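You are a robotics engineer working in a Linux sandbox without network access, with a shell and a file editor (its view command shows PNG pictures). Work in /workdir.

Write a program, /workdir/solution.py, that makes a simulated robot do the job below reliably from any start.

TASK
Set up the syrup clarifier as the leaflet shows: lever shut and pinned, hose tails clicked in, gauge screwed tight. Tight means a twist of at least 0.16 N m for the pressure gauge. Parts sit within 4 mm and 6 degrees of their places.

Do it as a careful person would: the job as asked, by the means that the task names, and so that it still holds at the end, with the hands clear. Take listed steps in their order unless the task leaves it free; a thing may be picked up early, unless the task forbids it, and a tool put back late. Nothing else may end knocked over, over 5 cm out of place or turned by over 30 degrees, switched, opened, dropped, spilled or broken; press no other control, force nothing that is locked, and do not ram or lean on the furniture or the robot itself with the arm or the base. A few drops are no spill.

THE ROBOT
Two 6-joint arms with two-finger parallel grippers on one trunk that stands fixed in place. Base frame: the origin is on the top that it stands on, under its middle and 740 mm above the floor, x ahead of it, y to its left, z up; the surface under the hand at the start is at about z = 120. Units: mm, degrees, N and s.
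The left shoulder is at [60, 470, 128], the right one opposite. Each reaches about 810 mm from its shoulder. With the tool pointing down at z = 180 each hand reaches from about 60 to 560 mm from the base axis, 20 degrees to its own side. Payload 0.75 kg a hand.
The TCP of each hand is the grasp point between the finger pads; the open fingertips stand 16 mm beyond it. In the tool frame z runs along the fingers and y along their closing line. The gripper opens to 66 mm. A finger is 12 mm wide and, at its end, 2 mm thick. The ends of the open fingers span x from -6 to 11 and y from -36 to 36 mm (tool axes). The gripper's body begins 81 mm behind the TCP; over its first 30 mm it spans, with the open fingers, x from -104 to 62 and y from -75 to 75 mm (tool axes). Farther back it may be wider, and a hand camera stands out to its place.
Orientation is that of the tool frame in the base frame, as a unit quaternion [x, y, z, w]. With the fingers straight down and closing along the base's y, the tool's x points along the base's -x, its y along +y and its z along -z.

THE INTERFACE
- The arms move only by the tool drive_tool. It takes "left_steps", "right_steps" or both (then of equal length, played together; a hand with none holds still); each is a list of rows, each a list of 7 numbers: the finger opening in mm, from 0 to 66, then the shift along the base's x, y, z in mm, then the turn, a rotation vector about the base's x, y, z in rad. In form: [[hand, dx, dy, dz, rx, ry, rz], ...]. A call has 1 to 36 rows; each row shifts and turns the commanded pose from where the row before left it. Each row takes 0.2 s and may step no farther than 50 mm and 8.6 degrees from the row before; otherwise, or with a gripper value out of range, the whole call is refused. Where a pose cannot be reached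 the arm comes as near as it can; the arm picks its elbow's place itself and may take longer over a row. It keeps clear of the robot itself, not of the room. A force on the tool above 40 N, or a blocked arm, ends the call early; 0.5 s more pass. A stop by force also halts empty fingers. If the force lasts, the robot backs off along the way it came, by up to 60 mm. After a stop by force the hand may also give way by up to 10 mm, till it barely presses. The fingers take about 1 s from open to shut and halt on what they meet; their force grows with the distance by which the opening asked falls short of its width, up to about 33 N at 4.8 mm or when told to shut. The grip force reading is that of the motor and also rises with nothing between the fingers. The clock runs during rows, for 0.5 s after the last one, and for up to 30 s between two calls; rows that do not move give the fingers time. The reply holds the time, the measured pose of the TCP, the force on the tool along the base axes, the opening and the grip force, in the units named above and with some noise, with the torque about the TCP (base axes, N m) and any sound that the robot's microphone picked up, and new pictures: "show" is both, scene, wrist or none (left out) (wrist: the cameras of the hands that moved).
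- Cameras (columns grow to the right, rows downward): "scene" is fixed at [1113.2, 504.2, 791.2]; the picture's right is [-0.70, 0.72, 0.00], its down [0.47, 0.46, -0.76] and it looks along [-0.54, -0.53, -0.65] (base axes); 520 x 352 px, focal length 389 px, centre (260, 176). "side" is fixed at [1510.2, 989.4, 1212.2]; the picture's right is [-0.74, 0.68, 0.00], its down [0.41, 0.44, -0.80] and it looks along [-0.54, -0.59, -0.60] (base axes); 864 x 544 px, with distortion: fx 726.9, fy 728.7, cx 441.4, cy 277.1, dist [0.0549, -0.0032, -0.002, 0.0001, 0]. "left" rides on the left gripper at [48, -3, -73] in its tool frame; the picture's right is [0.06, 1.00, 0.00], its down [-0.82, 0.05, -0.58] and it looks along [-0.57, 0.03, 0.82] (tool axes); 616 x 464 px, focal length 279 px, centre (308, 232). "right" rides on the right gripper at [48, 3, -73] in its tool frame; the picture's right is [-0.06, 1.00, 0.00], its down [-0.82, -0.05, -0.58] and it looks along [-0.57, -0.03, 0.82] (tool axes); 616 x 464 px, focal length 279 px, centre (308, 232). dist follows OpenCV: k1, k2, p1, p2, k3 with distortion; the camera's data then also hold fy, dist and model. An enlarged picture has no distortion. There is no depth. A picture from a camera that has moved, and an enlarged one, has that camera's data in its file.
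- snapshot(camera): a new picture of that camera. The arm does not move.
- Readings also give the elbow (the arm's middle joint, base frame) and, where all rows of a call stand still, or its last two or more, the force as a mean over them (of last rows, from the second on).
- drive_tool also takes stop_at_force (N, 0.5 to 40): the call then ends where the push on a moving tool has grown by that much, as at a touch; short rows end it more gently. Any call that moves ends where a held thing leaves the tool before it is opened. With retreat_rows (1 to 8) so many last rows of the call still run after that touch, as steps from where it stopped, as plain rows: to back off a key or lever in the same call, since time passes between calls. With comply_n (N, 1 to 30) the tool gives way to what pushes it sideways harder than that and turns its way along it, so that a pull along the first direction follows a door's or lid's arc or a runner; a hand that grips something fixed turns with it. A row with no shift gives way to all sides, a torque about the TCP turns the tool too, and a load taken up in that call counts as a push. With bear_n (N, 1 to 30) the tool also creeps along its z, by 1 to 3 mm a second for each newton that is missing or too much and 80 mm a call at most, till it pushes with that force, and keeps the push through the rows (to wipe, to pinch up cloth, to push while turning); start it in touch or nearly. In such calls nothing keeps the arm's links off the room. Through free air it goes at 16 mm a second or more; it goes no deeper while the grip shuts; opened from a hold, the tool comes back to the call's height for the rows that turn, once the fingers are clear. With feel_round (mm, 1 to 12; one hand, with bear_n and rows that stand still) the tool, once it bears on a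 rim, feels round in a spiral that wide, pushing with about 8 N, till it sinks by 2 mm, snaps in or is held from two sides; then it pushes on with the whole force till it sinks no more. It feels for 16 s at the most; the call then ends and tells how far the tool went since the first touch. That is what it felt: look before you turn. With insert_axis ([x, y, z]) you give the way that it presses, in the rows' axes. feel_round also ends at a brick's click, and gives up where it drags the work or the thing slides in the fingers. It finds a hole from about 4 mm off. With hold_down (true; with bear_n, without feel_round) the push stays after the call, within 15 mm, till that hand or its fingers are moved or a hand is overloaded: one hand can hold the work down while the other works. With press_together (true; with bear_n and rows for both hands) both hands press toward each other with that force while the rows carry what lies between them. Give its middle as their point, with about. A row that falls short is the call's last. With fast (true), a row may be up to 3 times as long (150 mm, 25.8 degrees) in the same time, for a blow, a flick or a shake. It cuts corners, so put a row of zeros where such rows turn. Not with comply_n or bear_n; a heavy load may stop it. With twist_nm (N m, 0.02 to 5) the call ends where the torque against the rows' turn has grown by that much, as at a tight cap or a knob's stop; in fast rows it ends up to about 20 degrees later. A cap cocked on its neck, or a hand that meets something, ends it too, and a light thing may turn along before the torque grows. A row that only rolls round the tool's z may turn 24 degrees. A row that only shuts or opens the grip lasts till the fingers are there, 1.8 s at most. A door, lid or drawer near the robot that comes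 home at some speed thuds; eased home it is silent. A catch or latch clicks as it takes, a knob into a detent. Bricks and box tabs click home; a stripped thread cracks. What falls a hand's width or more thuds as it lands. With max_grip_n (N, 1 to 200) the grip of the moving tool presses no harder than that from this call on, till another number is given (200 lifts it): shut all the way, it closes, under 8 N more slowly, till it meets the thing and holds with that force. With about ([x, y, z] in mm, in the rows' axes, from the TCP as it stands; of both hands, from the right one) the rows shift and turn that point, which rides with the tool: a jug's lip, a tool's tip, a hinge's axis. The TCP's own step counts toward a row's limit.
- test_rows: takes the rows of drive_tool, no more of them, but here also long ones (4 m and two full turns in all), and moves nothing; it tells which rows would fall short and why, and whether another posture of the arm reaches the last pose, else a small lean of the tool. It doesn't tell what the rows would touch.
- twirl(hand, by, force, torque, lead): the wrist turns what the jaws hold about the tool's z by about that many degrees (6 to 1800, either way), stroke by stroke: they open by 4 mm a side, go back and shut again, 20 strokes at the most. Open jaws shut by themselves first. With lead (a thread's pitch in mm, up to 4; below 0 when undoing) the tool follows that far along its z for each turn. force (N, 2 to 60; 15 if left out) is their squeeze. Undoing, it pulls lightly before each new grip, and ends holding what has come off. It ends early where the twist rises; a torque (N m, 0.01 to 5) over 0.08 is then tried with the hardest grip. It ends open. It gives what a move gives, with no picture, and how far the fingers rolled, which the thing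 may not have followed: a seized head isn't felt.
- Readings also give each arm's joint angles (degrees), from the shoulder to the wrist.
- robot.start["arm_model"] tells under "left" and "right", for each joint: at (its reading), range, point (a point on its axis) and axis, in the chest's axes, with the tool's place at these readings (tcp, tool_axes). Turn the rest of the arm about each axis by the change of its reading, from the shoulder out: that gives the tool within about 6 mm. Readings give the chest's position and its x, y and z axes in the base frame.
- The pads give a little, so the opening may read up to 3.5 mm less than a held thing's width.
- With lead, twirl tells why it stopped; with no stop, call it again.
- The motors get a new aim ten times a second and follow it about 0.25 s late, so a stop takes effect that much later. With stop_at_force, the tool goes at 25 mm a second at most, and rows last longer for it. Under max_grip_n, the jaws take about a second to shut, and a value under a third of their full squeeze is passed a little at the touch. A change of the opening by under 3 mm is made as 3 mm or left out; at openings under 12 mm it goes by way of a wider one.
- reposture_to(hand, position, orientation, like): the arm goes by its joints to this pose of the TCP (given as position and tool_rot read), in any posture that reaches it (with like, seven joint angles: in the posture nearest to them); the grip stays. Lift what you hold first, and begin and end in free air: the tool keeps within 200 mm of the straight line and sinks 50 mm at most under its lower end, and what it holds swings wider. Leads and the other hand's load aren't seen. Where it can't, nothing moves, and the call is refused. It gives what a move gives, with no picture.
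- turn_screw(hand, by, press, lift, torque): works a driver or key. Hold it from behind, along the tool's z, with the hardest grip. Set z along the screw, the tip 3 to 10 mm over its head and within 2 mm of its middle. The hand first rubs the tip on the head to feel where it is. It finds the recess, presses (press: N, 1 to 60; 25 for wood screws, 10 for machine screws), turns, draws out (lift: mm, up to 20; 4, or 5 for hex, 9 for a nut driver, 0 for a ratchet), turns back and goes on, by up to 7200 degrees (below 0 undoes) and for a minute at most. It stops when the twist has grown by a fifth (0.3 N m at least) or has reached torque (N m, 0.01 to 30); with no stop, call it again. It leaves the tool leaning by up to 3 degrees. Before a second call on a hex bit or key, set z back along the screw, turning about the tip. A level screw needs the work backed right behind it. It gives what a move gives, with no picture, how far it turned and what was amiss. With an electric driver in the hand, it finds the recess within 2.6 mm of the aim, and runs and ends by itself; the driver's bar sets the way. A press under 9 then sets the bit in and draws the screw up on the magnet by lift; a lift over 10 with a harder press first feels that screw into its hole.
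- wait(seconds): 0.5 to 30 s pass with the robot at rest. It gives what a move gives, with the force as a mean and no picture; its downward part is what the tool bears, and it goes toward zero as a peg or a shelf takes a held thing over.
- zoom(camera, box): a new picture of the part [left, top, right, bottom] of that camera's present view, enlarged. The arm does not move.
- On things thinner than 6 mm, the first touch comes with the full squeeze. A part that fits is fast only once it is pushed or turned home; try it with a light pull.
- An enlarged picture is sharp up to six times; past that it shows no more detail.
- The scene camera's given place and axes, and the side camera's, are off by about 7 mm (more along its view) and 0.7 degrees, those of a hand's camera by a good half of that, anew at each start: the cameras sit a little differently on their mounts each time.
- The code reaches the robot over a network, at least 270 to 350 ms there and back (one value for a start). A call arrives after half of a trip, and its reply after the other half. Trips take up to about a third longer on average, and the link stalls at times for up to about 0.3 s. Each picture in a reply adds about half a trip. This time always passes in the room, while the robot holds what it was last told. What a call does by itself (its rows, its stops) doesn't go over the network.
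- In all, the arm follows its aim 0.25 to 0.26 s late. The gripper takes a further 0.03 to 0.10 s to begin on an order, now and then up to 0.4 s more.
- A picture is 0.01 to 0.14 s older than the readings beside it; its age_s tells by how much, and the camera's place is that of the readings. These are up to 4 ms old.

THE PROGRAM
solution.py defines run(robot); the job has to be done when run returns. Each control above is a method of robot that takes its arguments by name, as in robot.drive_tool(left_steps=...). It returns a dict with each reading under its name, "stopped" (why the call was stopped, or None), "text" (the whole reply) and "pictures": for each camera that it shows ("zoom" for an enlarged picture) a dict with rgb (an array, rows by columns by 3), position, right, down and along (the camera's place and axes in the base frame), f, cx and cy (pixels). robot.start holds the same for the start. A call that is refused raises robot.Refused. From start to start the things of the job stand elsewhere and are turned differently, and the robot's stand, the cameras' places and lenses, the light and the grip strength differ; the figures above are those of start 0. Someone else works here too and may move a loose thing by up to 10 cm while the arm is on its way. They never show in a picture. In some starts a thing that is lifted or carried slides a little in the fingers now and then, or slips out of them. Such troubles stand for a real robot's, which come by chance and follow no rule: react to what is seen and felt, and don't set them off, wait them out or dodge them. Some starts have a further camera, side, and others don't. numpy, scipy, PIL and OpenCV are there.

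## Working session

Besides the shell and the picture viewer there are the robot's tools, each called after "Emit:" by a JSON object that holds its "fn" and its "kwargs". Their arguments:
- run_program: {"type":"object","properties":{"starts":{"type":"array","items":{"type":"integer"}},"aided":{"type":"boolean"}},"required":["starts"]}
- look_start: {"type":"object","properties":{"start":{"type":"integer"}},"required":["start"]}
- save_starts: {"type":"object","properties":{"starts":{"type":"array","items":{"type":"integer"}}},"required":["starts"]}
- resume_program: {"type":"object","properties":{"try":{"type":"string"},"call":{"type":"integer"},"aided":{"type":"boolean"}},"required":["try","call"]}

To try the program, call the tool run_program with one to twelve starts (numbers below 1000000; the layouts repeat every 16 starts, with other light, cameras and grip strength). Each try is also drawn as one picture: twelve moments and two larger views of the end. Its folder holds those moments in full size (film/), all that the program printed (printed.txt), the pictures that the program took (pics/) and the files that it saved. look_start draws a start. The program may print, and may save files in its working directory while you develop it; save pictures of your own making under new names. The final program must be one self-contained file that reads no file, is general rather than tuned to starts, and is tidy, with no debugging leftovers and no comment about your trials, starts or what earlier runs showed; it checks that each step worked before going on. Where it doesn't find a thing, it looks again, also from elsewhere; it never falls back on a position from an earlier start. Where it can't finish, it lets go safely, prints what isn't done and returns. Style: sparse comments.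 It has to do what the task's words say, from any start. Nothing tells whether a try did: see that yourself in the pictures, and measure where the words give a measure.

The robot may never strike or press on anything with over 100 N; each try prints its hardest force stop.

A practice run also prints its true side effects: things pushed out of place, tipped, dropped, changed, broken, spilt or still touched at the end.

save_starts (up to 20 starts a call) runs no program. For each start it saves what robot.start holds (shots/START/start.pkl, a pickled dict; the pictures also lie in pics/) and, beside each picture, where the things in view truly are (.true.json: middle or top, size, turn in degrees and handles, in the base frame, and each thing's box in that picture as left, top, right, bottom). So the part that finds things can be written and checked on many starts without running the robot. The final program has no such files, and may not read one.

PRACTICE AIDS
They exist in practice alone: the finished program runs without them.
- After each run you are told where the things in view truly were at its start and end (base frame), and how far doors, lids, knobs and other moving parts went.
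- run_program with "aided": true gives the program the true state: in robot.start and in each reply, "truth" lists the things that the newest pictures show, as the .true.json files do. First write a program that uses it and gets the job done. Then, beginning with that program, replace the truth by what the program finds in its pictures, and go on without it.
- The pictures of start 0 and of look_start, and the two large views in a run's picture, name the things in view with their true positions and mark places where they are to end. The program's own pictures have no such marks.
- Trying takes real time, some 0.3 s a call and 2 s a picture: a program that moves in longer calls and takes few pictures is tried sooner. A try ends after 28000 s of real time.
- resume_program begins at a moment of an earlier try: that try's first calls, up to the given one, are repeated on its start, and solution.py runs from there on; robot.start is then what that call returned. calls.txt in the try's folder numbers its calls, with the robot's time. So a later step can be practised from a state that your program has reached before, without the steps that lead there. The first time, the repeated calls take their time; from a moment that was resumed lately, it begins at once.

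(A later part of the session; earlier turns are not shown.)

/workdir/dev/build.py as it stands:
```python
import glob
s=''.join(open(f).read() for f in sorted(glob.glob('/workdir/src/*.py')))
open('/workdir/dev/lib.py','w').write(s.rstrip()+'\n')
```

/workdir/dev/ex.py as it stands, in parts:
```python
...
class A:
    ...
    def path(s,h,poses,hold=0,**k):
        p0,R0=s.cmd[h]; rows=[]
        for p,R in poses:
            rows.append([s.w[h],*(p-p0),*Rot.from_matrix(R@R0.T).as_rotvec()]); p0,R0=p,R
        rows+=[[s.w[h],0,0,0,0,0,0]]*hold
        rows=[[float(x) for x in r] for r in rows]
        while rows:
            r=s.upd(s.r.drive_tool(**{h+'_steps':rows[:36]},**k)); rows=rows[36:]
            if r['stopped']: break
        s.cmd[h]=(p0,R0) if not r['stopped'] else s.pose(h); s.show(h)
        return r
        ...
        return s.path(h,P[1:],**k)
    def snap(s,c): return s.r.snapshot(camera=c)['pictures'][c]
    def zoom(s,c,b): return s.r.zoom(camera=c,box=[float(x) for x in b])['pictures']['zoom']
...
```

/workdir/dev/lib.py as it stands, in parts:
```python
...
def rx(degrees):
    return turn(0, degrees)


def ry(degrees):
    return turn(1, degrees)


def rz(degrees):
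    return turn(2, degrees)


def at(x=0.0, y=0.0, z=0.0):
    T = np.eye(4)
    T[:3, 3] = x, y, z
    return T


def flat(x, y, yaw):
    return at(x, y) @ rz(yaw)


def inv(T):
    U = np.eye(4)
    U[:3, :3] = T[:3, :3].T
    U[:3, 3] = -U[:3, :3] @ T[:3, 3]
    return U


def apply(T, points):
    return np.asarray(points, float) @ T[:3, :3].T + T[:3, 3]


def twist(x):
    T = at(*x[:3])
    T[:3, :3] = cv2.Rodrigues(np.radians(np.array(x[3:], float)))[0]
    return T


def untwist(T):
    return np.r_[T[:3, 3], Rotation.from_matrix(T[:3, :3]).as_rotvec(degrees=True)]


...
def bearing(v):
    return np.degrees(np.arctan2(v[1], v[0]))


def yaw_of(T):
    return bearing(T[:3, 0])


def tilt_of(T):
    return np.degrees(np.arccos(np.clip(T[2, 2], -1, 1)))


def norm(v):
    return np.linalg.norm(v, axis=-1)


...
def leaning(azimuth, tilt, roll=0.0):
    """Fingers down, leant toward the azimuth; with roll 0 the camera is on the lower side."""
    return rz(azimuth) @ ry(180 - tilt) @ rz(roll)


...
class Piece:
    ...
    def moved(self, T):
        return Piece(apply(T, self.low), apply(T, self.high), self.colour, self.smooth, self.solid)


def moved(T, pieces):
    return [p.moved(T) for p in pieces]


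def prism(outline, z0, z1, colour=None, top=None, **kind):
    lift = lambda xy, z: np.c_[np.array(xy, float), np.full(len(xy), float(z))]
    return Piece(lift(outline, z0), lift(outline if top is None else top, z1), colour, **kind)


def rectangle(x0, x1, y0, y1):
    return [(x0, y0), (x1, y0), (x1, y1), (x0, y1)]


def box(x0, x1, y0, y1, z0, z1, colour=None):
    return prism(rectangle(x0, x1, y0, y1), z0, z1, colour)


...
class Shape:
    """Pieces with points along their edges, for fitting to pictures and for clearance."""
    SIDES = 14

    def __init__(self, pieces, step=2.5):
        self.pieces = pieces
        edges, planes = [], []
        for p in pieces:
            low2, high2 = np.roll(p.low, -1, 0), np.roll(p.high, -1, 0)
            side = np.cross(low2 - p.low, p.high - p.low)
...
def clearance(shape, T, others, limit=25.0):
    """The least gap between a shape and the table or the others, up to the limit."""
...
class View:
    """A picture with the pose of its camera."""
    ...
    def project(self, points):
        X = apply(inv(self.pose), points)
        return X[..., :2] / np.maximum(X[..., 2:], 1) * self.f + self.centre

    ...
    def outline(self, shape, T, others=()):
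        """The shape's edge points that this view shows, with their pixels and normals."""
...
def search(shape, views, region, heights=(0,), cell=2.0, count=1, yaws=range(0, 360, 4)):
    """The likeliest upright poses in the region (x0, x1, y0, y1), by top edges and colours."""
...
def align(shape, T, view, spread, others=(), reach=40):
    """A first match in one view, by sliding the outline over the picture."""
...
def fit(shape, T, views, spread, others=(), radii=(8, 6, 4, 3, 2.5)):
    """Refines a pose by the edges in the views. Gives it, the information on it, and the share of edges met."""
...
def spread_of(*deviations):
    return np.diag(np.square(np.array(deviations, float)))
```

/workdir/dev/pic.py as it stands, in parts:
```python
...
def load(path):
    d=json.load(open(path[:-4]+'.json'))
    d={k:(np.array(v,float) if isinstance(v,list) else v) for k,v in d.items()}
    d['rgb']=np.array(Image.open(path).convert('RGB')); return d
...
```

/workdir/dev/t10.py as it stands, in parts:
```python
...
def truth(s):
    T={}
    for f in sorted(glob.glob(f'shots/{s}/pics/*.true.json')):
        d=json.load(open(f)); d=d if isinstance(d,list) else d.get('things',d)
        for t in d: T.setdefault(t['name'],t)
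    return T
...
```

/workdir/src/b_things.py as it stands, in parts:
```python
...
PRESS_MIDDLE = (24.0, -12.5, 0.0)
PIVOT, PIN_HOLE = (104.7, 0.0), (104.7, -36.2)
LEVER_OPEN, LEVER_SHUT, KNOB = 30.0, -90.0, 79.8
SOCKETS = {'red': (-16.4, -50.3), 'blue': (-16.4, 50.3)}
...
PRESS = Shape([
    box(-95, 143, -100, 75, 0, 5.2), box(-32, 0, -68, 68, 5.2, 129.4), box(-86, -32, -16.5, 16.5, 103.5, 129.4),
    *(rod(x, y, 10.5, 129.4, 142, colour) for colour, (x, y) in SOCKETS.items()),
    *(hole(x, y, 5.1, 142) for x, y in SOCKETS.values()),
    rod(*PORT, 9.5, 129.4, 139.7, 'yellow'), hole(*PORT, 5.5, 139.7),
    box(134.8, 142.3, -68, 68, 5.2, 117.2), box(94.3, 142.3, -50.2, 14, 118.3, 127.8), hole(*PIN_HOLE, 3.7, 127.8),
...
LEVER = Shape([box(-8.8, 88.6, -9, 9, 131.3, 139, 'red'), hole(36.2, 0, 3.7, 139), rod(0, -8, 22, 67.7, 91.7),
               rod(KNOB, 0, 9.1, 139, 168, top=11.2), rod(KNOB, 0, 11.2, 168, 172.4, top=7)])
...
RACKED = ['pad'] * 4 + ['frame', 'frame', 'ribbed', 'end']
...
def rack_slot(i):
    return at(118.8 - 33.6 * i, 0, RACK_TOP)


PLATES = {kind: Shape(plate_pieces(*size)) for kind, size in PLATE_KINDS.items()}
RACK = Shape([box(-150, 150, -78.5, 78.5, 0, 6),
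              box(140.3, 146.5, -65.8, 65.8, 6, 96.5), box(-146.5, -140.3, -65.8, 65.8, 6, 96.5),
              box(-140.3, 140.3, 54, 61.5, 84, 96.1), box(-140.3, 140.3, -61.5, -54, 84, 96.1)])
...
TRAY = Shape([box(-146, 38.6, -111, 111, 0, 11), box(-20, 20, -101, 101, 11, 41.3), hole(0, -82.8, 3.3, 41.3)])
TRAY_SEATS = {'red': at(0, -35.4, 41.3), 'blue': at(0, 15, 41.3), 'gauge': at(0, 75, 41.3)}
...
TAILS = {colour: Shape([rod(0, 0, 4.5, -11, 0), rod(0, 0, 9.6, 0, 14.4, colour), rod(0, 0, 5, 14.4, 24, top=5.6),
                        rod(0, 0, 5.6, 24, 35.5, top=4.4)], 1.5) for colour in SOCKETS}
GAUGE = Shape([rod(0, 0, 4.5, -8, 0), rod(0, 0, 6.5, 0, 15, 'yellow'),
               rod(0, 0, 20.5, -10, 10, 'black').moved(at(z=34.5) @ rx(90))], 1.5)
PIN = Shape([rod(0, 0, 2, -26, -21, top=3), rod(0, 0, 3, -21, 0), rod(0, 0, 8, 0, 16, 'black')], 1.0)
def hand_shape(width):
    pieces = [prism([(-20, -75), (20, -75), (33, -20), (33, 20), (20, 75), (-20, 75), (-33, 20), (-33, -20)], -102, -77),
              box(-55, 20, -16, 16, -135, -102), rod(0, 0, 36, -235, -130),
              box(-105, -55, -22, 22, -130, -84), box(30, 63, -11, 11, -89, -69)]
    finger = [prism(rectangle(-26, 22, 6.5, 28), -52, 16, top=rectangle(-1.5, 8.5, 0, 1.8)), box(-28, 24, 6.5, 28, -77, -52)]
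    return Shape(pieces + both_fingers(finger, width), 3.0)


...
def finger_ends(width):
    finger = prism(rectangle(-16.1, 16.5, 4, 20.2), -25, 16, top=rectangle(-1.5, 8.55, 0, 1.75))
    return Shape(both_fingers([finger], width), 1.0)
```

```bash
cd /workdir; cat >> src/b_things.py <<'EOF'
# The leaflet stands on an easel, its foot along x and its face toward -y.
LEAFLET = Shape([box(-210, 210, -96.5, -90, 0, 1, 'white'), box(-210, 210, 32, 38, 259, 265, 'white'),
                 prism(rectangle(-210, 210, -96.5, 96.5), 0, 265, top=rectangle(-210, 210, 38, 40))], 5.0)


EOF
cat > src/d_arms.py <<'EOF'
# ---------------------------------------------------------------- arms

SHOULDERS = {'left': np.array([60.0, 470.0, 128.0]), 'right': np.array([60.0, -470.0, 128.0])}
UPPER_ARM, CRANK, FOREARM = np.hypot(300, 60), np.degrees(np.arctan2(60, 300)), 300.0
PLAY = np.array([0.15, 1.0, 0.15, 0.15, 0.15, 0.1])
SAG = np.array([0.0, 0.0, 0.0, 0.0, 0.0, 0.0])


class Trouble(Exception):
    """A step did not work."""


def forward(side, q):
    elbow = at(*SHOULDERS[side]) @ rz(q[0]) @ ry(q[1]) @ at(60, 0, 300)
    return elbow @ ry(q[2]) @ at(z=FOREARM) @ rz(q[3]) @ ry(q[4]) @ rz(q[5]) @ at(z=200)


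def inverse(side, T):
    w = T[:3, 3] - 200 * T[:3, 2] - SHOULDERS[side]
    bend = np.arccos(np.clip((w @ w - UPPER_ARM ** 2 - FOREARM ** 2) / (2 * UPPER_ARM * FOREARM), -1, 1))
    lift = np.arctan2(norm(w[:2]), w[2]) - np.arctan2(FOREARM * np.sin(bend), UPPER_ARM + FOREARM * np.cos(bend))
    q = [bearing(w), np.degrees(lift) - CRANK, np.degrees(bend) + CRANK]
    M = (rz(q[0]) @ ry(q[1] + q[2])).T[:3, :3] @ T[:3, :3]
    return np.array(q + [bearing(M[:2, 2]), tilt_of(M), bearing((-M[2, 0], M[2, 1]))])


def strain(side, T):
    """Zero for an easy posture, one at the limit of what the arm should do."""
    q = inverse(side, T)
    reach = norm(T[:3, 3] - 200 * T[:3, 2] - SHOULDERS[side])
    spans = [(reach, 545, 592), (-reach, -280, -200), (q[1], 50, 65), (abs(q[3]), 80, 150),
             (q[4], 100, 120), (-q[4], -30, -14), (abs(q[5]), 140, 168)]
    return max(0, *((value - easy) / (limit - easy) for value, easy, limit in spans))


class Calibration:
    """A Kalman filter over the joints' offsets, the cameras' mounts and the places of the large things."""
    PARTS = {'left': slice(0, 6), 'left camera': slice(6, 12), 'right': slice(12, 18), 'right camera': slice(18, 24),
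             'scene camera': slice(24, 30), 'press': slice(30, 33), 'rack': slice(33, 36), 'tray': slice(36, 39)}

    def __init__(self, start):
        arm = [0.6, 0.6, 0.7, 2, 2, 2.5] + [4, 4, 5, 0.45, 0.45, 0.45]
        self.x, self.P = np.zeros(39), spread_of(*arm, *arm, 8, 8, 14, 0.8, 0.8, 0.8, *[1] * 9)
        self.mounts = {s: inv(read_pose(start, s)) @ View(s, start['pictures'][s]).given for s in SHOULDERS}

    def __getitem__(self, name):
        return self.x[self.PARTS[name]]

    def tool(self, view, x):
        q = inverse(view.camera, view.given @ inv(self.mounts[view.camera]))
        return forward(view.camera, q + x[self.PARTS[view.camera]])

    def camera(self, view, x):
        base = self.tool(view, x) @ self.mounts[view.camera] if view.camera in SHOULDERS else view.given
        return base @ twist(x[self.PARTS[view.camera + ' camera']])

    def seen(self, view, name, x):
        return inv(self.camera(view, x)) @ (self.tool(view, x) if name == 'fingers' else flat(*x[self.PARTS[name]]))

    def loosen(self, name, mm, degrees, place=None):
        k = self.PARTS[name]
        self.P[k, k] += spread_of(mm, mm, degrees)
        if place is not None:
            self.x[k] = place[0, 3], place[1, 3], yaw_of(place)

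    def slopes(self, view, name):
        back = inv(self.seen(view, name, self.x))
        return np.array([untwist(back @ self.seen(view, name, self.x + e)) for e in np.eye(39) * 0.01]).T / 0.01

    def spread(self, view, name):
        J = self.slopes(view, name)
        return J @ self.P @ J.T + spread_of(0.5, 0.5, 0.5, 0.15, 0.15, 0.15)

    def update(self, view, name, seen, information):
        """Takes in a pose seen from a camera; a large surprise means that the thing was moved."""
        noise = np.linalg.inv(information + 1e-4 * np.eye(6)) + spread_of(0.3, 0.3, 0.3, 0.08, 0.08, 0.08)
        J, miss = self.slopes(view, name), untwist(inv(self.seen(view, name, self.x)) @ seen)
        surprise = lambda: miss @ np.linalg.solve(J @ self.P @ J.T + noise, miss)
        if surprise() > 25 and name != 'fingers':
            self.loosen(name, 3, 1)
        if surprise() > 60:
            return False
        start = self.x
        for _ in range(2):
            gain = self.P @ J.T @ np.linalg.inv(J @ self.P @ J.T + noise)
            self.x = start + gain @ (miss + J @ (self.x - start))
            J, miss = self.slopes(view, name), untwist(inv(self.seen(view, name, self.x)) @ seen)
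        self.P = self.P - gain @ (J @ self.P @ J.T + noise) @ gain.T
        return True


def read_pose(readings, side):
    T = at(*readings[side + '_position'])
    T[:3, :3] = Rotation.from_quat(readings[side + '_tool_rot']).as_matrix()
    return T


class Arm:
    """One arm, in true poses: it allows for the joints' offsets, play and sag."""

    def __init__(self, cell, side):
        self.cell, self.side = cell, side
        self.command = read_pose(cell.readings, side)
        self.aim, self.play, self.trim = self.joints, np.zeros(6), np.zeros(6)
        self.opening, self.load = 66.0, None

    @property
    def joints(self):
        return inverse(self.side, read_pose(self.cell.readings, self.side)) + self.cell.calibration[self.side]

    @property
    def pose(self):
        return forward(self.side, self.joints)

    @property
    def width(self):
        return self.cell.readings[self.side + '_width']

    @property
    def force(self):
        return np.array(self.cell.readings[self.side + '_ft_force'])

    def radial(self, point):
        return bearing(np.asarray(point)[:2] - SHOULDERS[self.side][:2])

    def row(self, q):
        self.play = np.clip(self.play + (q - self.aim) / 0.15, -1, 1)
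        self.aim = q
        T = forward(self.side, q - self.cell.calibration[self.side] + PLAY * self.play - SAG + self.trim)
        step = np.r_[T[:3, 3] - self.command[:3, 3], np.radians(untwist(T @ inv(self.command))[3:])]
        self.command = T
        return [float(v) for v in (self.opening, *step)]

    def halt(self):
        self.command = read_pose(self.cell.readings, self.side)
        self.aim, self.play, self.trim = self.joints, np.zeros(6), np.zeros(6)

    def line(self, T, step=10.0, start=None):
        start = forward(self.side, self.aim) if start is None else start
        x = untwist(inv(start) @ T)
        n = int(max(norm(x[:3]), norm(x[3:]) * 5) / step) + 1
        return [inverse(self.side, start @ twist(x * (i + 1) / n)) for i in range(n)]

    def sweep(self, corners, step=28.0):
        """Joint waypoints through the corners, slower at both ends."""
        fine = np.concatenate([np.linspace(a, b, 16)[1:] for a, b in zip(corners, corners[1:])])
        fine = np.r_[corners[:1], fine]
        poses = [forward(self.side, q) for q in fine]
        steps = [untwist(inv(a) @ b) for a, b in zip(poses, poses[1:])]
        way = np.r_[0, np.cumsum([max(norm(x[:3]), norm(x[3:]) * 4.5) + 1e-6 for x in steps])]
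        weights = np.ones(int(way[-1] / step) + 2)
        weights[[0, -1]] = 0.5
        marks = np.cumsum(weights) / weights.sum() * way[-1]
        return list(np.stack([np.interp(marks, way, fine[:, j]) for j in range(6)], 1))

    def move(self, T, step=10.0, **options):
        return self.cell.drive({self: self.line(T, step)}, **options)

    def settle(self, T, point=(0, 0, 10), within=0.8, tries=4):
        """Trims the command till the given point of the tool lies where the pose T puts it."""
        goal = inverse(self.side, T)
        for _ in range(tries):
            miss = goal - self.joints
            if norm(apply(T, point) - apply(self.pose, point)) < within and np.abs(miss).max() < 1.0:
                break
            way = np.where(np.abs(miss) > (0.04, 0.15, 0.15, 0.15, 0.15, 0.15), np.sign(miss), self.play)
            self.trim += np.clip(0.8 * miss, -3, 3)
            self.aim, self.play = goal, way
            self.cell.drive({self: [goal]})
        return norm(apply(T, point) - apply(self.pose, point))

    def grip(self, opening, **options):
        self.opening = float(opening)
        self.cell.call('drive_tool', **{self.side + '_steps': [[self.opening, 0, 0, 0, 0, 0, 0]] * 2}, **options)
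        return self.width


EOF
cat > src/e_cell.py <<'EOF'
# ---------------------------------------------------------------- the robot and what it knows of the table

REGIONS = {'press': (340, 720, -240, 200), 'rack': (340, 720, -540, -140), 'tray': (320, 740, 140, 540)}
PARKED = {'left': at(300, 480, 290) @ leaning(0, 5), 'right': at(300, -450, 290) @ leaning(0, 5)}


class Cell:
    def __init__(self, robot):
        self.robot, self.readings = robot, dict(robot.start)
        self.calibration = Calibration(robot.start)
        self.scene = View('scene', robot.start['pictures']['scene'])
        self.left, self.right = Arm(self, 'left'), Arm(self, 'right')
        self.shapes = {}
        # Each part: its shape, what carries it (None for the table) and its pose there.
        self.parts = {'press': (PRESS, 'press', at()), 'rack': (RACK, 'rack', at()), 'tray': (TRAY, 'tray', at()),
                      'lever': (LEVER, 'press', at(*PIVOT) @ rz(LEVER_OPEN)), 'gauge': (GAUGE, 'tray', TRAY_SEATS['gauge'])}
        self.parts.update({c: (TAILS[c], 'tray', TRAY_SEATS[c]) for c in SOCKETS})
        self.parts.update({f'{kind} {i}': (PLATES[kind], 'rack', rack_slot(i)) for i, kind in enumerate(RACKED)})

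    def call(self, tool, **arguments):
        reply = getattr(self.robot, tool)(**arguments)
        self.readings.update(reply)
        return reply

    def drive(self, ways, **options):
        """Plays joint waypoints for one arm or both. Gives why it was stopped, if it was."""
        count = max(map(len, ways.values()))
        for first in range(0, count, 36):
            span = range(first, min(count, first + 36))
            rows = {arm.side + '_steps': [arm.row(way[min(i, len(way) - 1)]) for i in span] for arm, way in ways.items()}
            stopped = self.call('drive_tool', **rows, **options)['stopped']
            if stopped:
                for arm in ways:
                    arm.halt()
                return stopped
        return None

    def frame(self, name):
        if name in SHOULDERS:
            return getattr(self, name).pose
        return at() if name is None else flat(*self.calibration[name])

    def where(self, name):
        _, carrier, T = self.parts[name]
        return self.frame(carrier) @ T

    def put(self, name, carrier, T=None):
        T = self.where(name) if T is None else T
        self.parts[name] = (self.parts[name][0], carrier, inv(self.frame(carrier)) @ T)

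    def hand(self, width):
        key = 2 * round(width / 2)
        if key not in self.shapes:
            self.shapes[key] = hand_shape(key)
        return self.shapes[key]

    def whole(self, carrier):
        """One shape for a large thing with all that it carries."""
        on = [(shape, T) for shape, c, T in self.parts.values() if c == carrier]
        key = (carrier, b''.join(T.tobytes() for _, T in on))
        if key not in self.shapes:
            self.shapes[key] = Shape([p for shape, T in on for p in moved(T, shape.pieces)])
        return self.shapes[key]

    def things(self, *but):
        return [(shape, self.where(name)) for name, (shape, carrier, _) in self.parts.items()
                if name not in but and carrier not in but]

    def obstacles(self, arm, *but):
        other = self.right if arm is self.left else self.left
        return self.things(arm.side, *but) + [(self.hand(other.width), other.pose)]

    def room(self, arm, T, obstacles, width=None, limit=25.0):
        gap = clearance(self.hand(arm.opening if width is None else width), T, obstacles, limit)
        for shape, carrier, U in self.parts.values():
            if carrier == arm.side:
                gap = clearance(shape, T @ U, obstacles, gap)
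        return gap

    # -------- moving

    def travel(self, arm, T, opening=None):
        """Goes to the pose by the lowest way that keeps clear of everything."""
        obstacles, start, goal = self.obstacles(arm), arm.aim, inverse(arm.side, T)
        arm.opening = arm.opening if opening is None else float(opening)
        up = np.array([0, -1.0, 0, 0, 0, 0])
        ends = [self.room(arm, forward(arm.side, q), obstacles, limit=40) for q in (start, goal)]
        best = (-np.inf, None)
        for a, b in sorted(itertools.product((0, 6, 13, 22), repeat=2), key=sum):
            way = arm.sweep([start] + [q + k * up for q, k in ((start, a), (goal, b)) if k] + [goal])
            spare = np.inf
            for i, q in enumerate(way):
                wanted = min(30, ends[0] + 4 * i - 1, ends[1] + 4 * (len(way) - 2 - i) - 1)
                spare = min(spare, self.room(arm, forward(arm.side, q), obstacles, limit=30) - wanted)
                if spare < best[0]:
                    break
            if spare > best[0]:
                best = spare, way
            if spare >= 0:
                break
        arm.trim = np.zeros(6)
        stopped = self.drive({arm: best[1]})
        if stopped:
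            raise Trouble(f'the {arm.side} arm was stopped on its way: {stopped}')

    def park(self, arm):
        if norm(untwist(inv(arm.pose) @ PARKED[arm.side])) > 40:
            self.travel(arm, PARKED[arm.side])

    # -------- looking

    def picture(self, camera, target=None, radius=None):
        """A new view, enlarged to a ball of that radius round the target if one is given."""
        arm = getattr(self, camera) if camera in SHOULDERS else None
        zoom = 1
        if target is not None:
            view = self.scene if arm is None else View(camera, self.robot.start['pictures'][camera])
            view.pose = self.calibration.camera(view, self.calibration.x) if arm is None else self.eye(arm, arm.pose)
            zoom = min(6.0, view.size[1] * norm(target - view.pose[:3, 3]) / view.f / (2 * radius))
        if zoom > 1.2:
            half = view.size / zoom / 2
            u = np.clip(view.project(target), half, view.size - half)
            view = View(camera, self.call('zoom', camera=camera, box=np.r_[u - half, u + half].tolist())['pictures']['zoom'])
        else:
            view = View(camera, self.call('snapshot', camera=camera)['pictures'][camera])
        view.pose = self.calibration.camera(view, self.calibration.x)
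        view.hands = [(self.hand(a.width), a.pose) for a in (self.left, self.right) if a is not arm]
        if arm:
            view.hands.append((Shape(self.hand(arm.width).pieces[5:], 20), self.calibration.tool(view, self.calibration.x)))
        return view

    def eye(self, arm, T):
        return T @ self.calibration.mounts[arm.side] @ twist(self.calibration[arm.side + ' camera'])

    def replace(self, view):
        """Brings a view's pose up to date with the calibration."""
        view.pose = self.calibration.camera(view, self.calibration.x)
        if view.camera in SHOULDERS:
            view.hands[-1] = (view.hands[-1][0], self.calibration.tool(view, self.calibration.x))
        return view

    def observe(self, view, name):
        """Finds a large thing near its known place, and learns from that. Gives whether it was there."""
        shape, T, others = self.whole(name), self.frame(name), self.things(name)
        spread = 4 * self.calibration.spread(self.replace(view), name)
        doubt = np.sqrt(spread.diagonal()[:3].max()) * view.f / norm(T[:3, 3] - view.pose[:3, 3])
        for wide in (doubt > 6, True):
            wider = spread + spread_of(4, 4, 0, 0, 0, 1.5) * wide
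            U = align(shape, T, view, wider, others, reach=int(np.clip(1.5 * doubt, 24, 50))) if wide else T
            U, information, share = fit(shape, U, [view], wider, others)
            trace('observe', name, view.camera, wide, share, untwist(inv(T) @ U))
            if share > 0.5 and self.calibration.update(view, name, inv(view.pose) @ U, information):
                self.replace(view)
                return True
        return False

    def find(self, name):
        """Looks for a large thing all over its part of the table."""
        x0, x1, y0, y1 = REGIONS[name]
        view = self.picture('scene', np.array([(x0 + x1) / 2, (y0 + y1) / 2, 60]), 250)
        for score, T in search(self.whole(name), [view], REGIONS[name], count=2):
            self.calibration.loosen(name, 6, 3, T)
            trace('find', name, score, self.calibration[name])
            if self.observe(view, name):
                return True
        return False

    def outlooks(self, arm, target, distance, tilts=(10, 25, 40, 55), turns=(-40, -20, 0, 20, 40), rolls=(0, 70, -70, 150, -150),
                 off_axis=22):
        """Tool poses from which the hand's camera sees the target."""
        for tilt, aside, roll in itertools.product(tilts, turns, rolls):
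            T = leaning(arm.radial(target) + aside, tilt, roll)
            T = at(*(target - apply(self.eye(arm, T), ry(0)[:3, :3] @ rx(35 - off_axis)[:3, 2] * distance))) @ T
            if strain(arm.side, T) < 1:
                yield T

    def study(self, arm, name, target, count, taken):
        """Looks at a large thing from postures unlike those taken so far."""
        obstacles = self.obstacles(arm)
        poses = [T for T in self.outlooks(arm, target, 250) if self.room(arm, T, obstacles, limit=50) >= 45]
        views = []
        for _ in range(count):
            if not poses:
                break
            novelty = lambda T: min(norm((inverse(arm.side, T) - q) * (2, 2, 1, 1, 1, 0.4)) for q in taken)
            first = lambda T: -abs(inverse(arm.side, T)[5]) - 30 * strain(arm.side, T)
            T = max(poses, key=novelty if taken else first)
            taken.append(inverse(arm.side, T))
            self.travel(arm, T)
            view = self.picture(arm.side)
            if self.observe(view, name):
                views.append(view)
        return views

    def find_fingers(self, arm):
        view = self.picture(arm.side)
        view.hands = []
        shape, T = finger_ends(arm.width), self.calibration.tool(view, self.calibration.x)
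        spread = self.calibration.spread(view, 'fingers')
        T = align(shape, T, view, spread, reach=40)
        T, information, share = fit(shape, T, [view], spread)
        trace('fingers', share, untwist(inv(arm.pose) @ T))
        return share > 0.4 and self.calibration.update(view, 'fingers', inv(view.pose) @ T, information * 0.1)

    def survey(self):
        for arm in (self.left, self.right):
            high = at(z=max(0, 330 - arm.pose[2, 3])) @ arm.pose
            self.drive({arm: arm.sweep([arm.aim, inverse(arm.side, high), inverse(arm.side, PARKED[arm.side])])})
            T = read_pose(self.readings, arm.side)
            self.call('reposture_to', hand=arm.side, position=T[:3, 3].tolist(),
                      orientation=Rotation.from_matrix(T[:3, :3]).as_quat().tolist())
            arm.halt()
            arm.command = T
            self.find_fingers(arm)
        for name in REGIONS:
            if not self.find(name):
                raise Trouble(f'the {name} is not to be seen')
        view = self.picture('scene', np.array([260, 50, 110.0]), 330)
        self.parts['leaflet'] = (LEAFLET, None, search(LEAFLET, [view], (120, 360, -200, 250), cell=3, yaws=range(50, 132, 2))[0][1])
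        T, _, share = fit(LEAFLET, self.where('leaflet'), [view], spread_of(8, 8, 1, 0.3, 0.3, 3), self.things('leaflet'))
        trace('leaflet', share, untwist(T))
        self.put('leaflet', None, T)
        for arm, name, middle in ((self.right, 'rack', (0, 0, 90)), (self.left, 'tray', (-40, 0, 20))):
            taken = []
            self.study(arm, name, apply(self.frame(name), middle), 4, taken)
            self.study(arm, 'press', apply(self.frame('press'), (24, -12, 90)), 3, taken)
            self.park(arm)


EOF
cat > src/z_trace.py <<'EOF'
def trace(*items):
    with np.printoptions(suppress=True, precision=2, linewidth=200):
        print(*(round(i, 2) if isinstance(i, float) else i for i in items))
EOF
cat > dev/harness.py <<'EOF'
import pickle, copy, traceback, time, os
import lib
from lib import *
class Spy:
    """Counts calls, logs them, and remembers the last truth."""
    def __init__(s,robot,n=0):
        s._r=robot; s.start=robot.start; s.Refused=robot.Refused; s.n=n; s.log=[]; s.cell=None; s.truth={}; s.verbose=False; s.pics=[]
    def __getattr__(s,name):
        f=getattr(s._r,name)
        def g(**k):
            r=f(**k); s.n+=1
            for t in r.get('truth',[]) or []: s.truth[t['name']]=t
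            c=s.cell
            if r.get('stopped') or s.verbose: print('   call',s.n,name,{a:b for a,b in k.items() if 'steps' not in a},r['text'][:600].replace('\n',' | ') if s.verbose else r['stopped'])
            if c and 't' in r:
                s.log.append(dict(n=s.n,name=name,k={a:b for a,b in k.items() if 'steps' not in a},sides=[h for h in SHOULDERS if h+'_steps' in k],r={a:b for a,b in r.items() if a not in('pictures','truth')},
                   **{h:dict(cmd=getattr(c,h).command.copy(),play=getattr(c,h).play.copy(),aim=getattr(c,h).aim.copy(),trim=getattr(c,h).trim.copy()) for h in SHOULDERS}))
            return r
        return g
def save(cell,name):
    r=cell.robot; sh=cell.shapes; cell.robot=None; cell.shapes={}
    pickle.dump((cell,r.n,r.start),open(f'ck_{name}.pkl','wb')); cell.robot=r; cell.shapes=sh
    print('CHECKPOINT',name,'call',r.n,'t',cell.readings['t'])
def begin(robot,path=None,cls=None):
    cls=cls or getattr(lib,'Job',Cell)
    if path:
        cell,n,start=pickle.load(open(path,'rb')); spy=Spy(robot,n); spy.start=start; cell.robot=spy; cell.__class__=cls
        for k,(sh,c,T) in cell.parts.items():
            new={'press':PRESS,'rack':RACK,'tray':TRAY,'lever':LEVER,'gauge':GAUGE,'leaflet':LEAFLET,'pin':PIN,'pan':getattr(lib,'PAN',None),**TAILS}.get(k) or PLATES[k.split()[0]]
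            cell.parts[k]=(new,c,T)
    else:
        spy=Spy(robot); cell=cls(spy)
    spy.cell=cell
    old=cell.picture
    return cell
def finish(cell):
    pickle.dump(cell.robot.log,open('log.pkl','wb'))
def overlay(view,items,k=2,col=(255,0,255)):
    im=cv2.resize(view.rgb,None,fx=k,fy=k,interpolation=cv2.INTER_CUBIC)
    for j,(m,T) in enumerate(items):
        i,u,n=view.outline(m,T,items[:j]+items[j+1:])
        for a,b in zip(u,n):
            a=(a+.5)*k-.5; t=np.array([b[1],-b[0]])*1.2
            cv2.line(im,tuple(((a-t)*16).astype(int)),tuple(((a+t)*16).astype(int)),col,1,cv2.LINE_AA,4)
    return im
def shot(name,view,items,k=1.5):
    cv2.imwrite(name+'.png',overlay(view,items,k)[...,::-1])
EOF
cat > solution.py <<'EOF'
import sys; sys.path.insert(0,'/workdir/dev')
from harness import *
def run(robot):
    c=begin(robot)
    try:
        c.survey(); save(c,'survey')
        trace(c.calibration.x); trace(np.sqrt(c.calibration.P.diagonal()))
        trace('press',apply(c.frame('press'),PRESS_MIDDLE),c.calibration['press'][2],'rack',c.calibration['rack'],'gauge',c.where('gauge')[:3,3],c.calibration['tray'])
        v=c.picture('scene',np.array([480,0,60.]),330); shot('ov',v,c.things(),2)
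    finally: finish(c)
EOF
python3 dev/build.py && python3 -c "
import sys; sys.path.insert(0,'dev')
from lib import *
for i in range(5):
    q=np.array([20,10,70,30,60,-100.])+np.random.randn(6)*10; print(np.abs(inverse('left',forward('left',q))-q).max())
print(hand_shape(30).skin.shape, rx(13)[:3,2])
"
```

```text
4.263256414560601e-14
1.4210854715202004e-14
1.4210854715202004e-14
1.4210854715202004e-14
1.5987211554602254e-14
(1203, 3) [ 0.         -0.22495105  0.97437006]
```

Emit:
{"fn": "run_program", "kwargs": {"starts": [5,0,8]}}

```text
start 5: the program ran to its end; ended at 172 s after 51 calls; force stops 0; side effects: none; picture: runs/011_start5/film.png
truly, at the start (base frame, mm): syrup clarifier middle [468.0, 3.0, 71.0], turned 89.0 degrees; filter pad middle [504.0, -181.0, 80.0], turned 87.0 degrees; hollow frame middle [495.0, -348.0, 80.0], turned 87.0 degrees; filter pad middle [502.0, -214.0, 80.0], turned 87.0 degrees; ribbed plate middle [493.0, -381.0, 80.0], turned 87.0 degrees; filter pad middle [500.0, -247.0, 80.0], turned 87.0 degrees; hollow frame middle [497.0, -314.0, 80.0], turned 87.0 degrees; filter pad middle [498.0, -281.0, 80.0], turned 87.0 degrees; end plate middle [491.0, -415.0, 80.0], turned 87.0 degrees; drip pan middle [559.0, 229.0, 30.0], turned 72.0 degrees; lock pin middle [386.0, 269.0, 19.0], turned 163.0 degrees; hose tail middle [481.0, 374.0, 53.0], turned 87.0 degrees; hose tail middle [431.0, 376.0, 53.0], turned 87.0 degrees; pressure gauge middle [372.0, 379.0, 65.0], turned 87.0 degrees; clarifier leaflet middle [199.0, 18.0, 133.0], turned 89.0 degrees; cam lever middle [450.0, 104.0, 103.0], turned to 0.0 degrees (shut 0.0, open 120.0)
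truly, at the end (base frame, mm): syrup clarifier middle [468.0, 3.0, 71.0], turned 89.0 degrees; filter pad middle [504.0, -181.0, 80.0], turned 87.0 degrees; hollow frame middle [495.0, -348.0, 80.0], turned 87.0 degrees; filter pad middle [502.0, -214.0, 80.0], turned 87.0 degrees; ribbed plate middle [493.0, -381.0, 80.0], turned 87.0 degrees; filter pad middle [500.0, -247.0, 80.0], turned 87.0 degrees; hollow frame middle [497.0, -314.0, 80.0], turned 87.0 degrees; filter pad middle [498.0, -281.0, 80.0], turned 87.0 degrees; end plate middle [491.0, -415.0, 80.0], turned 87.0 degrees; drip pan middle [559.0, 229.0, 30.0], turned 72.0 degrees; lock pin middle [386.0, 269.0, 19.0], turned 163.0 degrees; hose tail middle [481.0, 374.0, 53.0], turned 87.0 degrees; hose tail middle [431.0, 376.0, 53.0], turned 87.0 degrees; pressure gauge middle [372.0, 379.0, 65.0], turned 87.0 degrees; lamp battery middle [270.0, -720.0, 141.0], turned 94.0 degrees; clarifier fittings board middle [444.0, 325.0, 21.0], turned 87.0 degrees
truly, parts that move: cam lever turns from 0 (shut) to 120 (open) degrees: 0 at the start, 0 to 0 on the way, 0 at the end
fingers 0.6 [ 0.26 -2.02 -0.28  0.2  -0.26  0.41]
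fingers 0.53 [-3.61 -0.03  0.84  0.11  0.17 -0.02]
find press 1.87 [448. -16.  88.]
observe press scene True 0.9 [-4.92  3.78 -6.91 -0.03  0.18  0.88]
find rack 1.35 [ 492. -294.   88.]
observe rack scene True 0.78 [ 2.37 -1.19  4.73 -0.04  0.25 -1.14]
find tray 1.29 [440. 386.  88.]
observe tray scene True 0.76 [-1.03  0.94 -0.05 -0.09 -0.15 -0.35]
leaflet 0.49 [175.21   6.28   0.2   -0.25  -0.23  88.86]
observe rack right True 0.8 [ 7.07 -8.38  3.74 -1.21 -2.33 -0.85]
observe rack right True 0.77 [ 2.19  2.34 -0.35  0.03 -0.36 -0.1 ]
observe rack right False 0.81 [-0.74 -2.34  1.66 -0.57  0.03  0.1 ]
observe rack right False 0.78 [ 1.21 -1.22  0.51 -0.32 -0.36  0.27]
observe press right False 0.77 [-1.06 -0.88  0.25  0.09 -0.08 -0.02]
observe press right False 0.9 [-0.08 -0.59 -0.37  0.06 -0.13  0.04]
observe press right False 0.88 [ 0.04 -0.33 -0.33  0.03 -0.26  0.23]
observe tray left True 0.76 [-11.39  -4.27  -6.56   1.9    2.73  -0.13]
observe tray left True 0.72 [-10.84  -8.85   9.25  -1.61   1.42  -0.79]
observe tray left True 0.76 [ 6.81 -3.08  2.33 -0.81 -0.19  0.4 ]
observe tray left False 0.73 [ 0.6   0.18 -0.08 -0.11  0.08 -0.1 ]
observe press left False 0.73 [ 2.64 -2.23  1.53 -0.24  0.02 -0.18]
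observe press left False 0.73 [ 0.42 -2.    1.01 -0.23  0.    0.14]
observe press left False 0.79 [-0.34 -0.73  0.44 -0.13  0.28  0.2 ]
CHECKPOINT survey call 50 t 170.9
[  -1.73    0.02    0.15    3.23   -1.35   -1.93    1.92    1.24   -1.11    0.03    0.3    -0.11   -0.26   -0.04    0.37   -1.47    2.12   -0.19   -0.36   -2.36   -3.94   -0.32    0.      0.06
  -28.53  -11.68   -0.57   -0.21    0.62    0.42  452.6   -24.1    88.31  490.42 -305.12   86.08  450.03  372.78   86.85]
solution.py:7: RuntimeWarning: invalid value encountered in sqrt
  trace(c.calibration.x); trace(np.sqrt(c.calibration.P.diagonal()))
[0.09 0.05 0.07 0.03 0.04 0.25 0.34 0.28 0.28 0.05 0.15 0.19 0.06 0.05 0.05  nan 0.03 0.27 0.35 0.23 0.25 0.04 0.16 0.22 2.79 2.62 1.28 0.08 0.08 0.06 0.82 0.71 0.11 0.32 0.49 0.08 0.46 0.69 0.13]
press [465.8   -0.48   0.  ] 88.31 rack [ 490.42 -305.12   86.08] gauge [375.14 376.9   41.3 ] [450.03 372.78  86.85]

start 0: the program ran to its end; ended at 159 s after 49 calls; force stops 0; side effects: none; picture: runs/011_start0/film.png
truly, at the start (base frame, mm): syrup clarifier middle [540.0, 5.0, 71.0], turned 90.0 degrees; filter pad middle [560.0, -176.0, 80.0], turned 90.0 degrees; hollow frame middle [560.0, -344.0, 80.0], turned 90.0 degrees; filter pad middle [560.0, -210.0, 80.0], turned 90.0 degrees; ribbed plate middle [560.0, -377.0, 80.0], turned 90.0 degrees; filter pad middle [560.0, -243.0, 80.0], turned 90.0 degrees; hollow frame middle [560.0, -310.0, 80.0], turned 90.0 degrees; filter pad middle [560.0, -277.0, 80.0], turned 90.0 degrees; end plate middle [560.0, -411.0, 80.0], turned 90.0 degrees; drip pan middle [501.0, 220.0, 31.0], turned 44.0 degrees; lock pin middle [622.0, 363.0, 19.0], turned -98.0 degrees; hose tail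 middle [602.0, 332.0, 53.0], turned 75.0 degrees; hose tail middle [553.0, 345.0, 53.0], turned 75.0 degrees; pressure gauge middle [495.0, 361.0, 65.0], turned 75.0 degrees; lamp battery middle [320.0, -720.0, 141.0], turned 94.0 degrees; lamp battery middle [320.0, -800.0, 141.0], turned 97.0 degrees
truly, at the end (base frame, mm): syrup clarifier middle [540.0, 5.0, 71.0], turned 90.0 degrees; filter pad middle [560.0, -176.0, 80.0], turned 90.0 degrees; hollow frame middle [560.0, -344.0, 80.0], turned 90.0 degrees; filter pad middle [560.0, -210.0, 80.0], turned 90.0 degrees; ribbed plate middle [560.0, -377.0, 80.0], turned 90.0 degrees; filter pad middle [560.0, -243.0, 80.0], turned 90.0 degrees; hollow frame middle [560.0, -310.0, 80.0], turned 90.0 degrees; filter pad middle [560.0, -277.0, 80.0], turned 90.0 degrees; end plate middle [560.0, -411.0, 80.0], turned 90.0 degrees; drip pan middle [501.0, 220.0, 31.0], turned 44.0 degrees; lock pin middle [622.0, 363.0, 19.0], turned -98.0 degrees; hose tail middle [602.0, 332.0, 53.0], turned 75.0 degrees; hose tail middle [553.0, 345.0, 53.0], turned 75.0 degrees; pressure gauge middle [495.0, 361.0, 65.0], turned 75.0 degrees; lamp battery middle [320.0, -720.0, 141.0], turned 94.0 degrees; lamp battery middle [320.0, -800.0, 141.0], turned 97.0 degrees
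truly, parts that move: cam lever turns from 0 (shut) to 120 (open) degrees: 0 at the start, 0 to 0 on the way, 0 at the end
fingers 0.38 [ 8.92  2.11  0.26 -0.33  0.22  0.54]
fingers 0.55 [ 0.38  1.73 -1.81 -0.11  0.05  0.25]
find press 1.63 [526. -10.  88.]
observe press scene True 0.79 [-16.15  19.34 -21.56   0.46  -0.15   1.43]
find rack 1.29 [ 554. -286.   88.]
observe rack scene True 0.81 [-0.99 -0.59  2.19  0.04  0.14  1.21]
find tray 1.27 [574. 354.  72.]
observe tray scene True 0.75 [-3.1   3.39 -1.01 -0.14 -0.07  1.98]
leaflet 0.48 [228.29 128.04  -0.36  -0.17   0.17  85.97]
observe rack right True 0.75 [ 1.83 -6.06  1.38 -0.41 -1.56  3.18]
observe rack right True 0.76 [-0.43  2.35 -2.44  0.28 -0.89 -0.12]
observe rack right False 0.8 [ 0.31 -0.59  0.27 -0.24 -0.06  0.19]
observe rack right False 0.82 [ 1.6  -0.17  0.21 -0.03 -0.27  0.19]
observe press right False 0.78 [-0.67 -1.13  0.05  0.03 -0.16  0.  ]
observe press right False 0.9 [ 0.56 -1.22 -0.58 -0.19 -0.36  0.06]
observe press right False 0.9 [ 0.17 -0.42 -0.18 -0.1  -0.25  0.03]
observe tray left True 0.75 [ 7.89 12.03 -1.16  1.45 -1.75  1.64]
observe tray left True 0.71 [ -2.17 -13.79   6.85  -0.48  -0.05   0.66]
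observe tray left False 0.83 [-0.72 -0.49  0.5  -0.16  0.27  0.14]
observe tray left False 0.77 [-0.09 -1.49  1.28  0.16 -0.17 -0.16]
observe press left False 0.84 [ 3.13 -0.62 -1.43  0.13 -0.46  0.26]
observe press left False 0.77 [ 0.45  0.28  0.32  0.   -0.02  0.01]
observe press left False 0.79 [ 0.44 -0.44  0.39  0.09 -0.01  0.04]
CHECKPOINT survey call 48 t 158.7
[   0.15    0.37   -0.65   -1.69   -0.67    2.28   -0.23    5.61    6.42   -0.57   -0.2    -0.08    0.13    0.16   -0.13   -1.86    1.19    2.77   -1.64   -0.68    1.21   -0.13    0.18   -0.01
   -8.92  -10.75  -24.27   -0.27   -0.26    0.16  528.46  -24.15   89.61  558.13 -299.84   89.64  571.94  337.65   74.4 ]
[0.05 0.09 0.12 0.02 0.06 0.44 0.39 0.24 0.32 0.05 0.25 0.35 0.04 0.07 0.08 0.02 0.02 0.24 0.31 0.23 0.27 0.03 0.14 0.19 1.69 1.67 0.77 0.08 0.08 0.06 0.41 0.47 0.06 0.41 0.46 0.06 0.47 0.34 0.08]
press [541.13  -0.23   0.  ] 89.61 rack [ 558.13 -299.84   89.64] gauge [499.71 357.83  41.3 ] [571.94 337.65  74.4 ]

start 8: the program ran to its end; ended at 153 s after 47 calls; force stops 0; side effects: none; picture: runs/011_start8/film.png
truly, at the start (base frame, mm): syrup clarifier middle [491.0, -41.0, 71.0], turned -93.0 degrees; filter pad middle [537.0, -232.0, 80.0], turned 97.0 degrees; hollow frame middle [558.0, -398.0, 80.0], turned 97.0 degrees; filter pad middle [541.0, -265.0, 80.0], turned 97.0 degrees; ribbed plate middle [562.0, -431.0, 80.0], turned 97.0 degrees; filter pad middle [545.0, -298.0, 80.0], turned 97.0 degrees; hollow frame middle [554.0, -365.0, 80.0], turned 97.0 degrees; filter pad middle [550.0, -331.0, 80.0], turned 97.0 degrees; end plate middle [567.0, -464.0, 80.0], turned 97.0 degrees; drip pan middle [638.0, 139.0, 29.0], turned -93.0 degrees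; lock pin middle [672.0, 348.0, 21.0], turned -37.0 degrees; hose tail middle [595.0, 295.0, 53.0], turned 90.0 degrees; hose tail middle [545.0, 295.0, 53.0], turned 90.0 degrees; pressure gauge middle [485.0, 295.0, 65.0], turned 90.0 degrees; lamp battery middle [320.0, -770.0, 141.0], turned 94.0 degrees; lamp battery middle [320.0, -850.0, 141.0], turned 97.0 degrees
truly, at the end (base frame, mm): syrup clarifier middle [491.0, -41.0, 71.0], turned -93.0 degrees; filter pad middle [537.0, -232.0, 80.0], turned 97.0 degrees; hollow frame middle [558.0, -398.0, 80.0], turned 97.0 degrees; filter pad middle [541.0, -265.0, 80.0], turned 97.0 degrees; ribbed plate middle [562.0, -431.0, 80.0], turned 97.0 degrees; filter pad middle [545.0, -298.0, 80.0], turned 97.0 degrees; hollow frame middle [554.0, -365.0, 80.0], turned 97.0 degrees; filter pad middle [550.0, -331.0, 80.0], turned 97.0 degrees; end plate middle [567.0, -464.0, 80.0], turned 97.0 degrees; drip pan middle [638.0, 139.0, 29.0], turned -93.0 degrees; lock pin middle [672.0, 348.0, 21.0], turned -37.0 degrees; hose tail middle [595.0, 295.0, 53.0], turned 90.0 degrees; hose tail middle [545.0, 295.0, 53.0], turned 90.0 degrees; pressure gauge middle [485.0, 295.0, 65.0], turned 90.0 degrees; lamp battery middle [320.0, -770.0, 141.0], turned 94.0 degrees; clarifier plate rack middle [552.0, -349.0, 48.0], turned 97.0 degrees
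truly, parts that move: cam lever turns from 0 (shut) to 120 (open) degrees: 0 at the start, 0 to 0 on the way, 0 at the end
fingers 0.59 [ 0.43 -0.91  2.58 -0.05 -0.34  0.21]
fingers 0.58 [ 3.05 -0.74 -0.08 -0.16  0.2  -0.15]
find press 1.57 [488. -10. -92.]
observe press scene True 0.76 [ 3.02  2.78  4.63 -0.05  0.3  -0.4 ]
find rack 1.73 [ 540. -346.  100.]
observe rack scene True 0.8 [ 1.11 -0.31 -0.52  0.04 -0.2  -2.11]
find tray 1.18 [542. 298.  92.]
observe tray scene True 0.82 [ 5.35  2.62 -1.83 -0.23 -0.02 -1.42]
leaflet 0.7 [184.64  24.95   0.05   0.21  -0.27  86.52]
observe rack right True 0.76 [-4.53 -7.26 -2.49  0.6  -1.06 -3.67]
observe rack right True 0.71 [ 5.06 -4.16  2.28 -0.93 -0.14  0.27]
observe rack right False 0.69 [ 1.16 -0.82  0.1  -0.23 -0.32  0.09]
observe rack right False 0.85 [-0.71 -1.96  1.76 -0.1  -0.02 -0.17]
observe press right False 0.83 [ 1.69  5.45  2.14  0.25  0.13 -0.22]
observe press right False 0.73 [ 0.14  0.15 -1.02  0.1   0.02 -0.15]
observe press right False 0.87 [-0.55 -0.58 -0.56 -0.02  0.25  0.16]
observe tray left True 0.73 [-12.6  -19.41   3.67  -3.25  -0.41  -2.64]
observe tray left True 0.73 [-5.96 -0.75  1.19 -0.27  0.2  -0.61]
observe tray left False 0.76 [ 2.12  0.54 -2.11  0.45  0.02  0.12]
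observe tray left False 0.73 [-0.3  -1.16  0.75 -0.01 -0.04 -0.06]
observe press left False 0.8 [-2.14  0.11  4.4   0.36 -0.11  0.25]
observe press left False 0.86 [-2.59  2.12  1.35  0.14 -0.32  0.3 ]
observe press left False 0.88 [-1.96  2.84  0.88 -0.04 -0.17  0.1 ]
CHECKPOINT survey call 46 t 152.7
[   1.08   -0.17    0.45   -1.17    2.54   -1.71    1.57    1.41   -4.13    0.61   -0.2    -0.1     0.66   -0.07    0.16   -0.51   -0.55   -3.11    1.02    2.99    0.92   -0.12   -0.11   -0.09
    8.26    0.5    -3.59   -0.3    -0.01    0.4   504.87  -10.28  -92.33  552.33 -345.9    97.72  555.17  299.12   90.54]
[0.05 0.09 0.13 0.06 0.03 0.27 0.45 0.44 0.35 0.08 0.15 0.21 0.05 0.07 0.07 0.04 0.04 0.25 0.33 0.31 0.32 0.05 0.14 0.18 1.96 1.68 1.04 0.08 0.09 0.06 0.65 0.71 0.13 0.52 0.54 0.09 0.44 0.46 0.09]
press [491.4  -33.75   0.  ] -92.33 rack [ 552.33 -345.9    97.72] gauge [480.17 298.42  41.3 ] [555.17 299.12  90.54]
```

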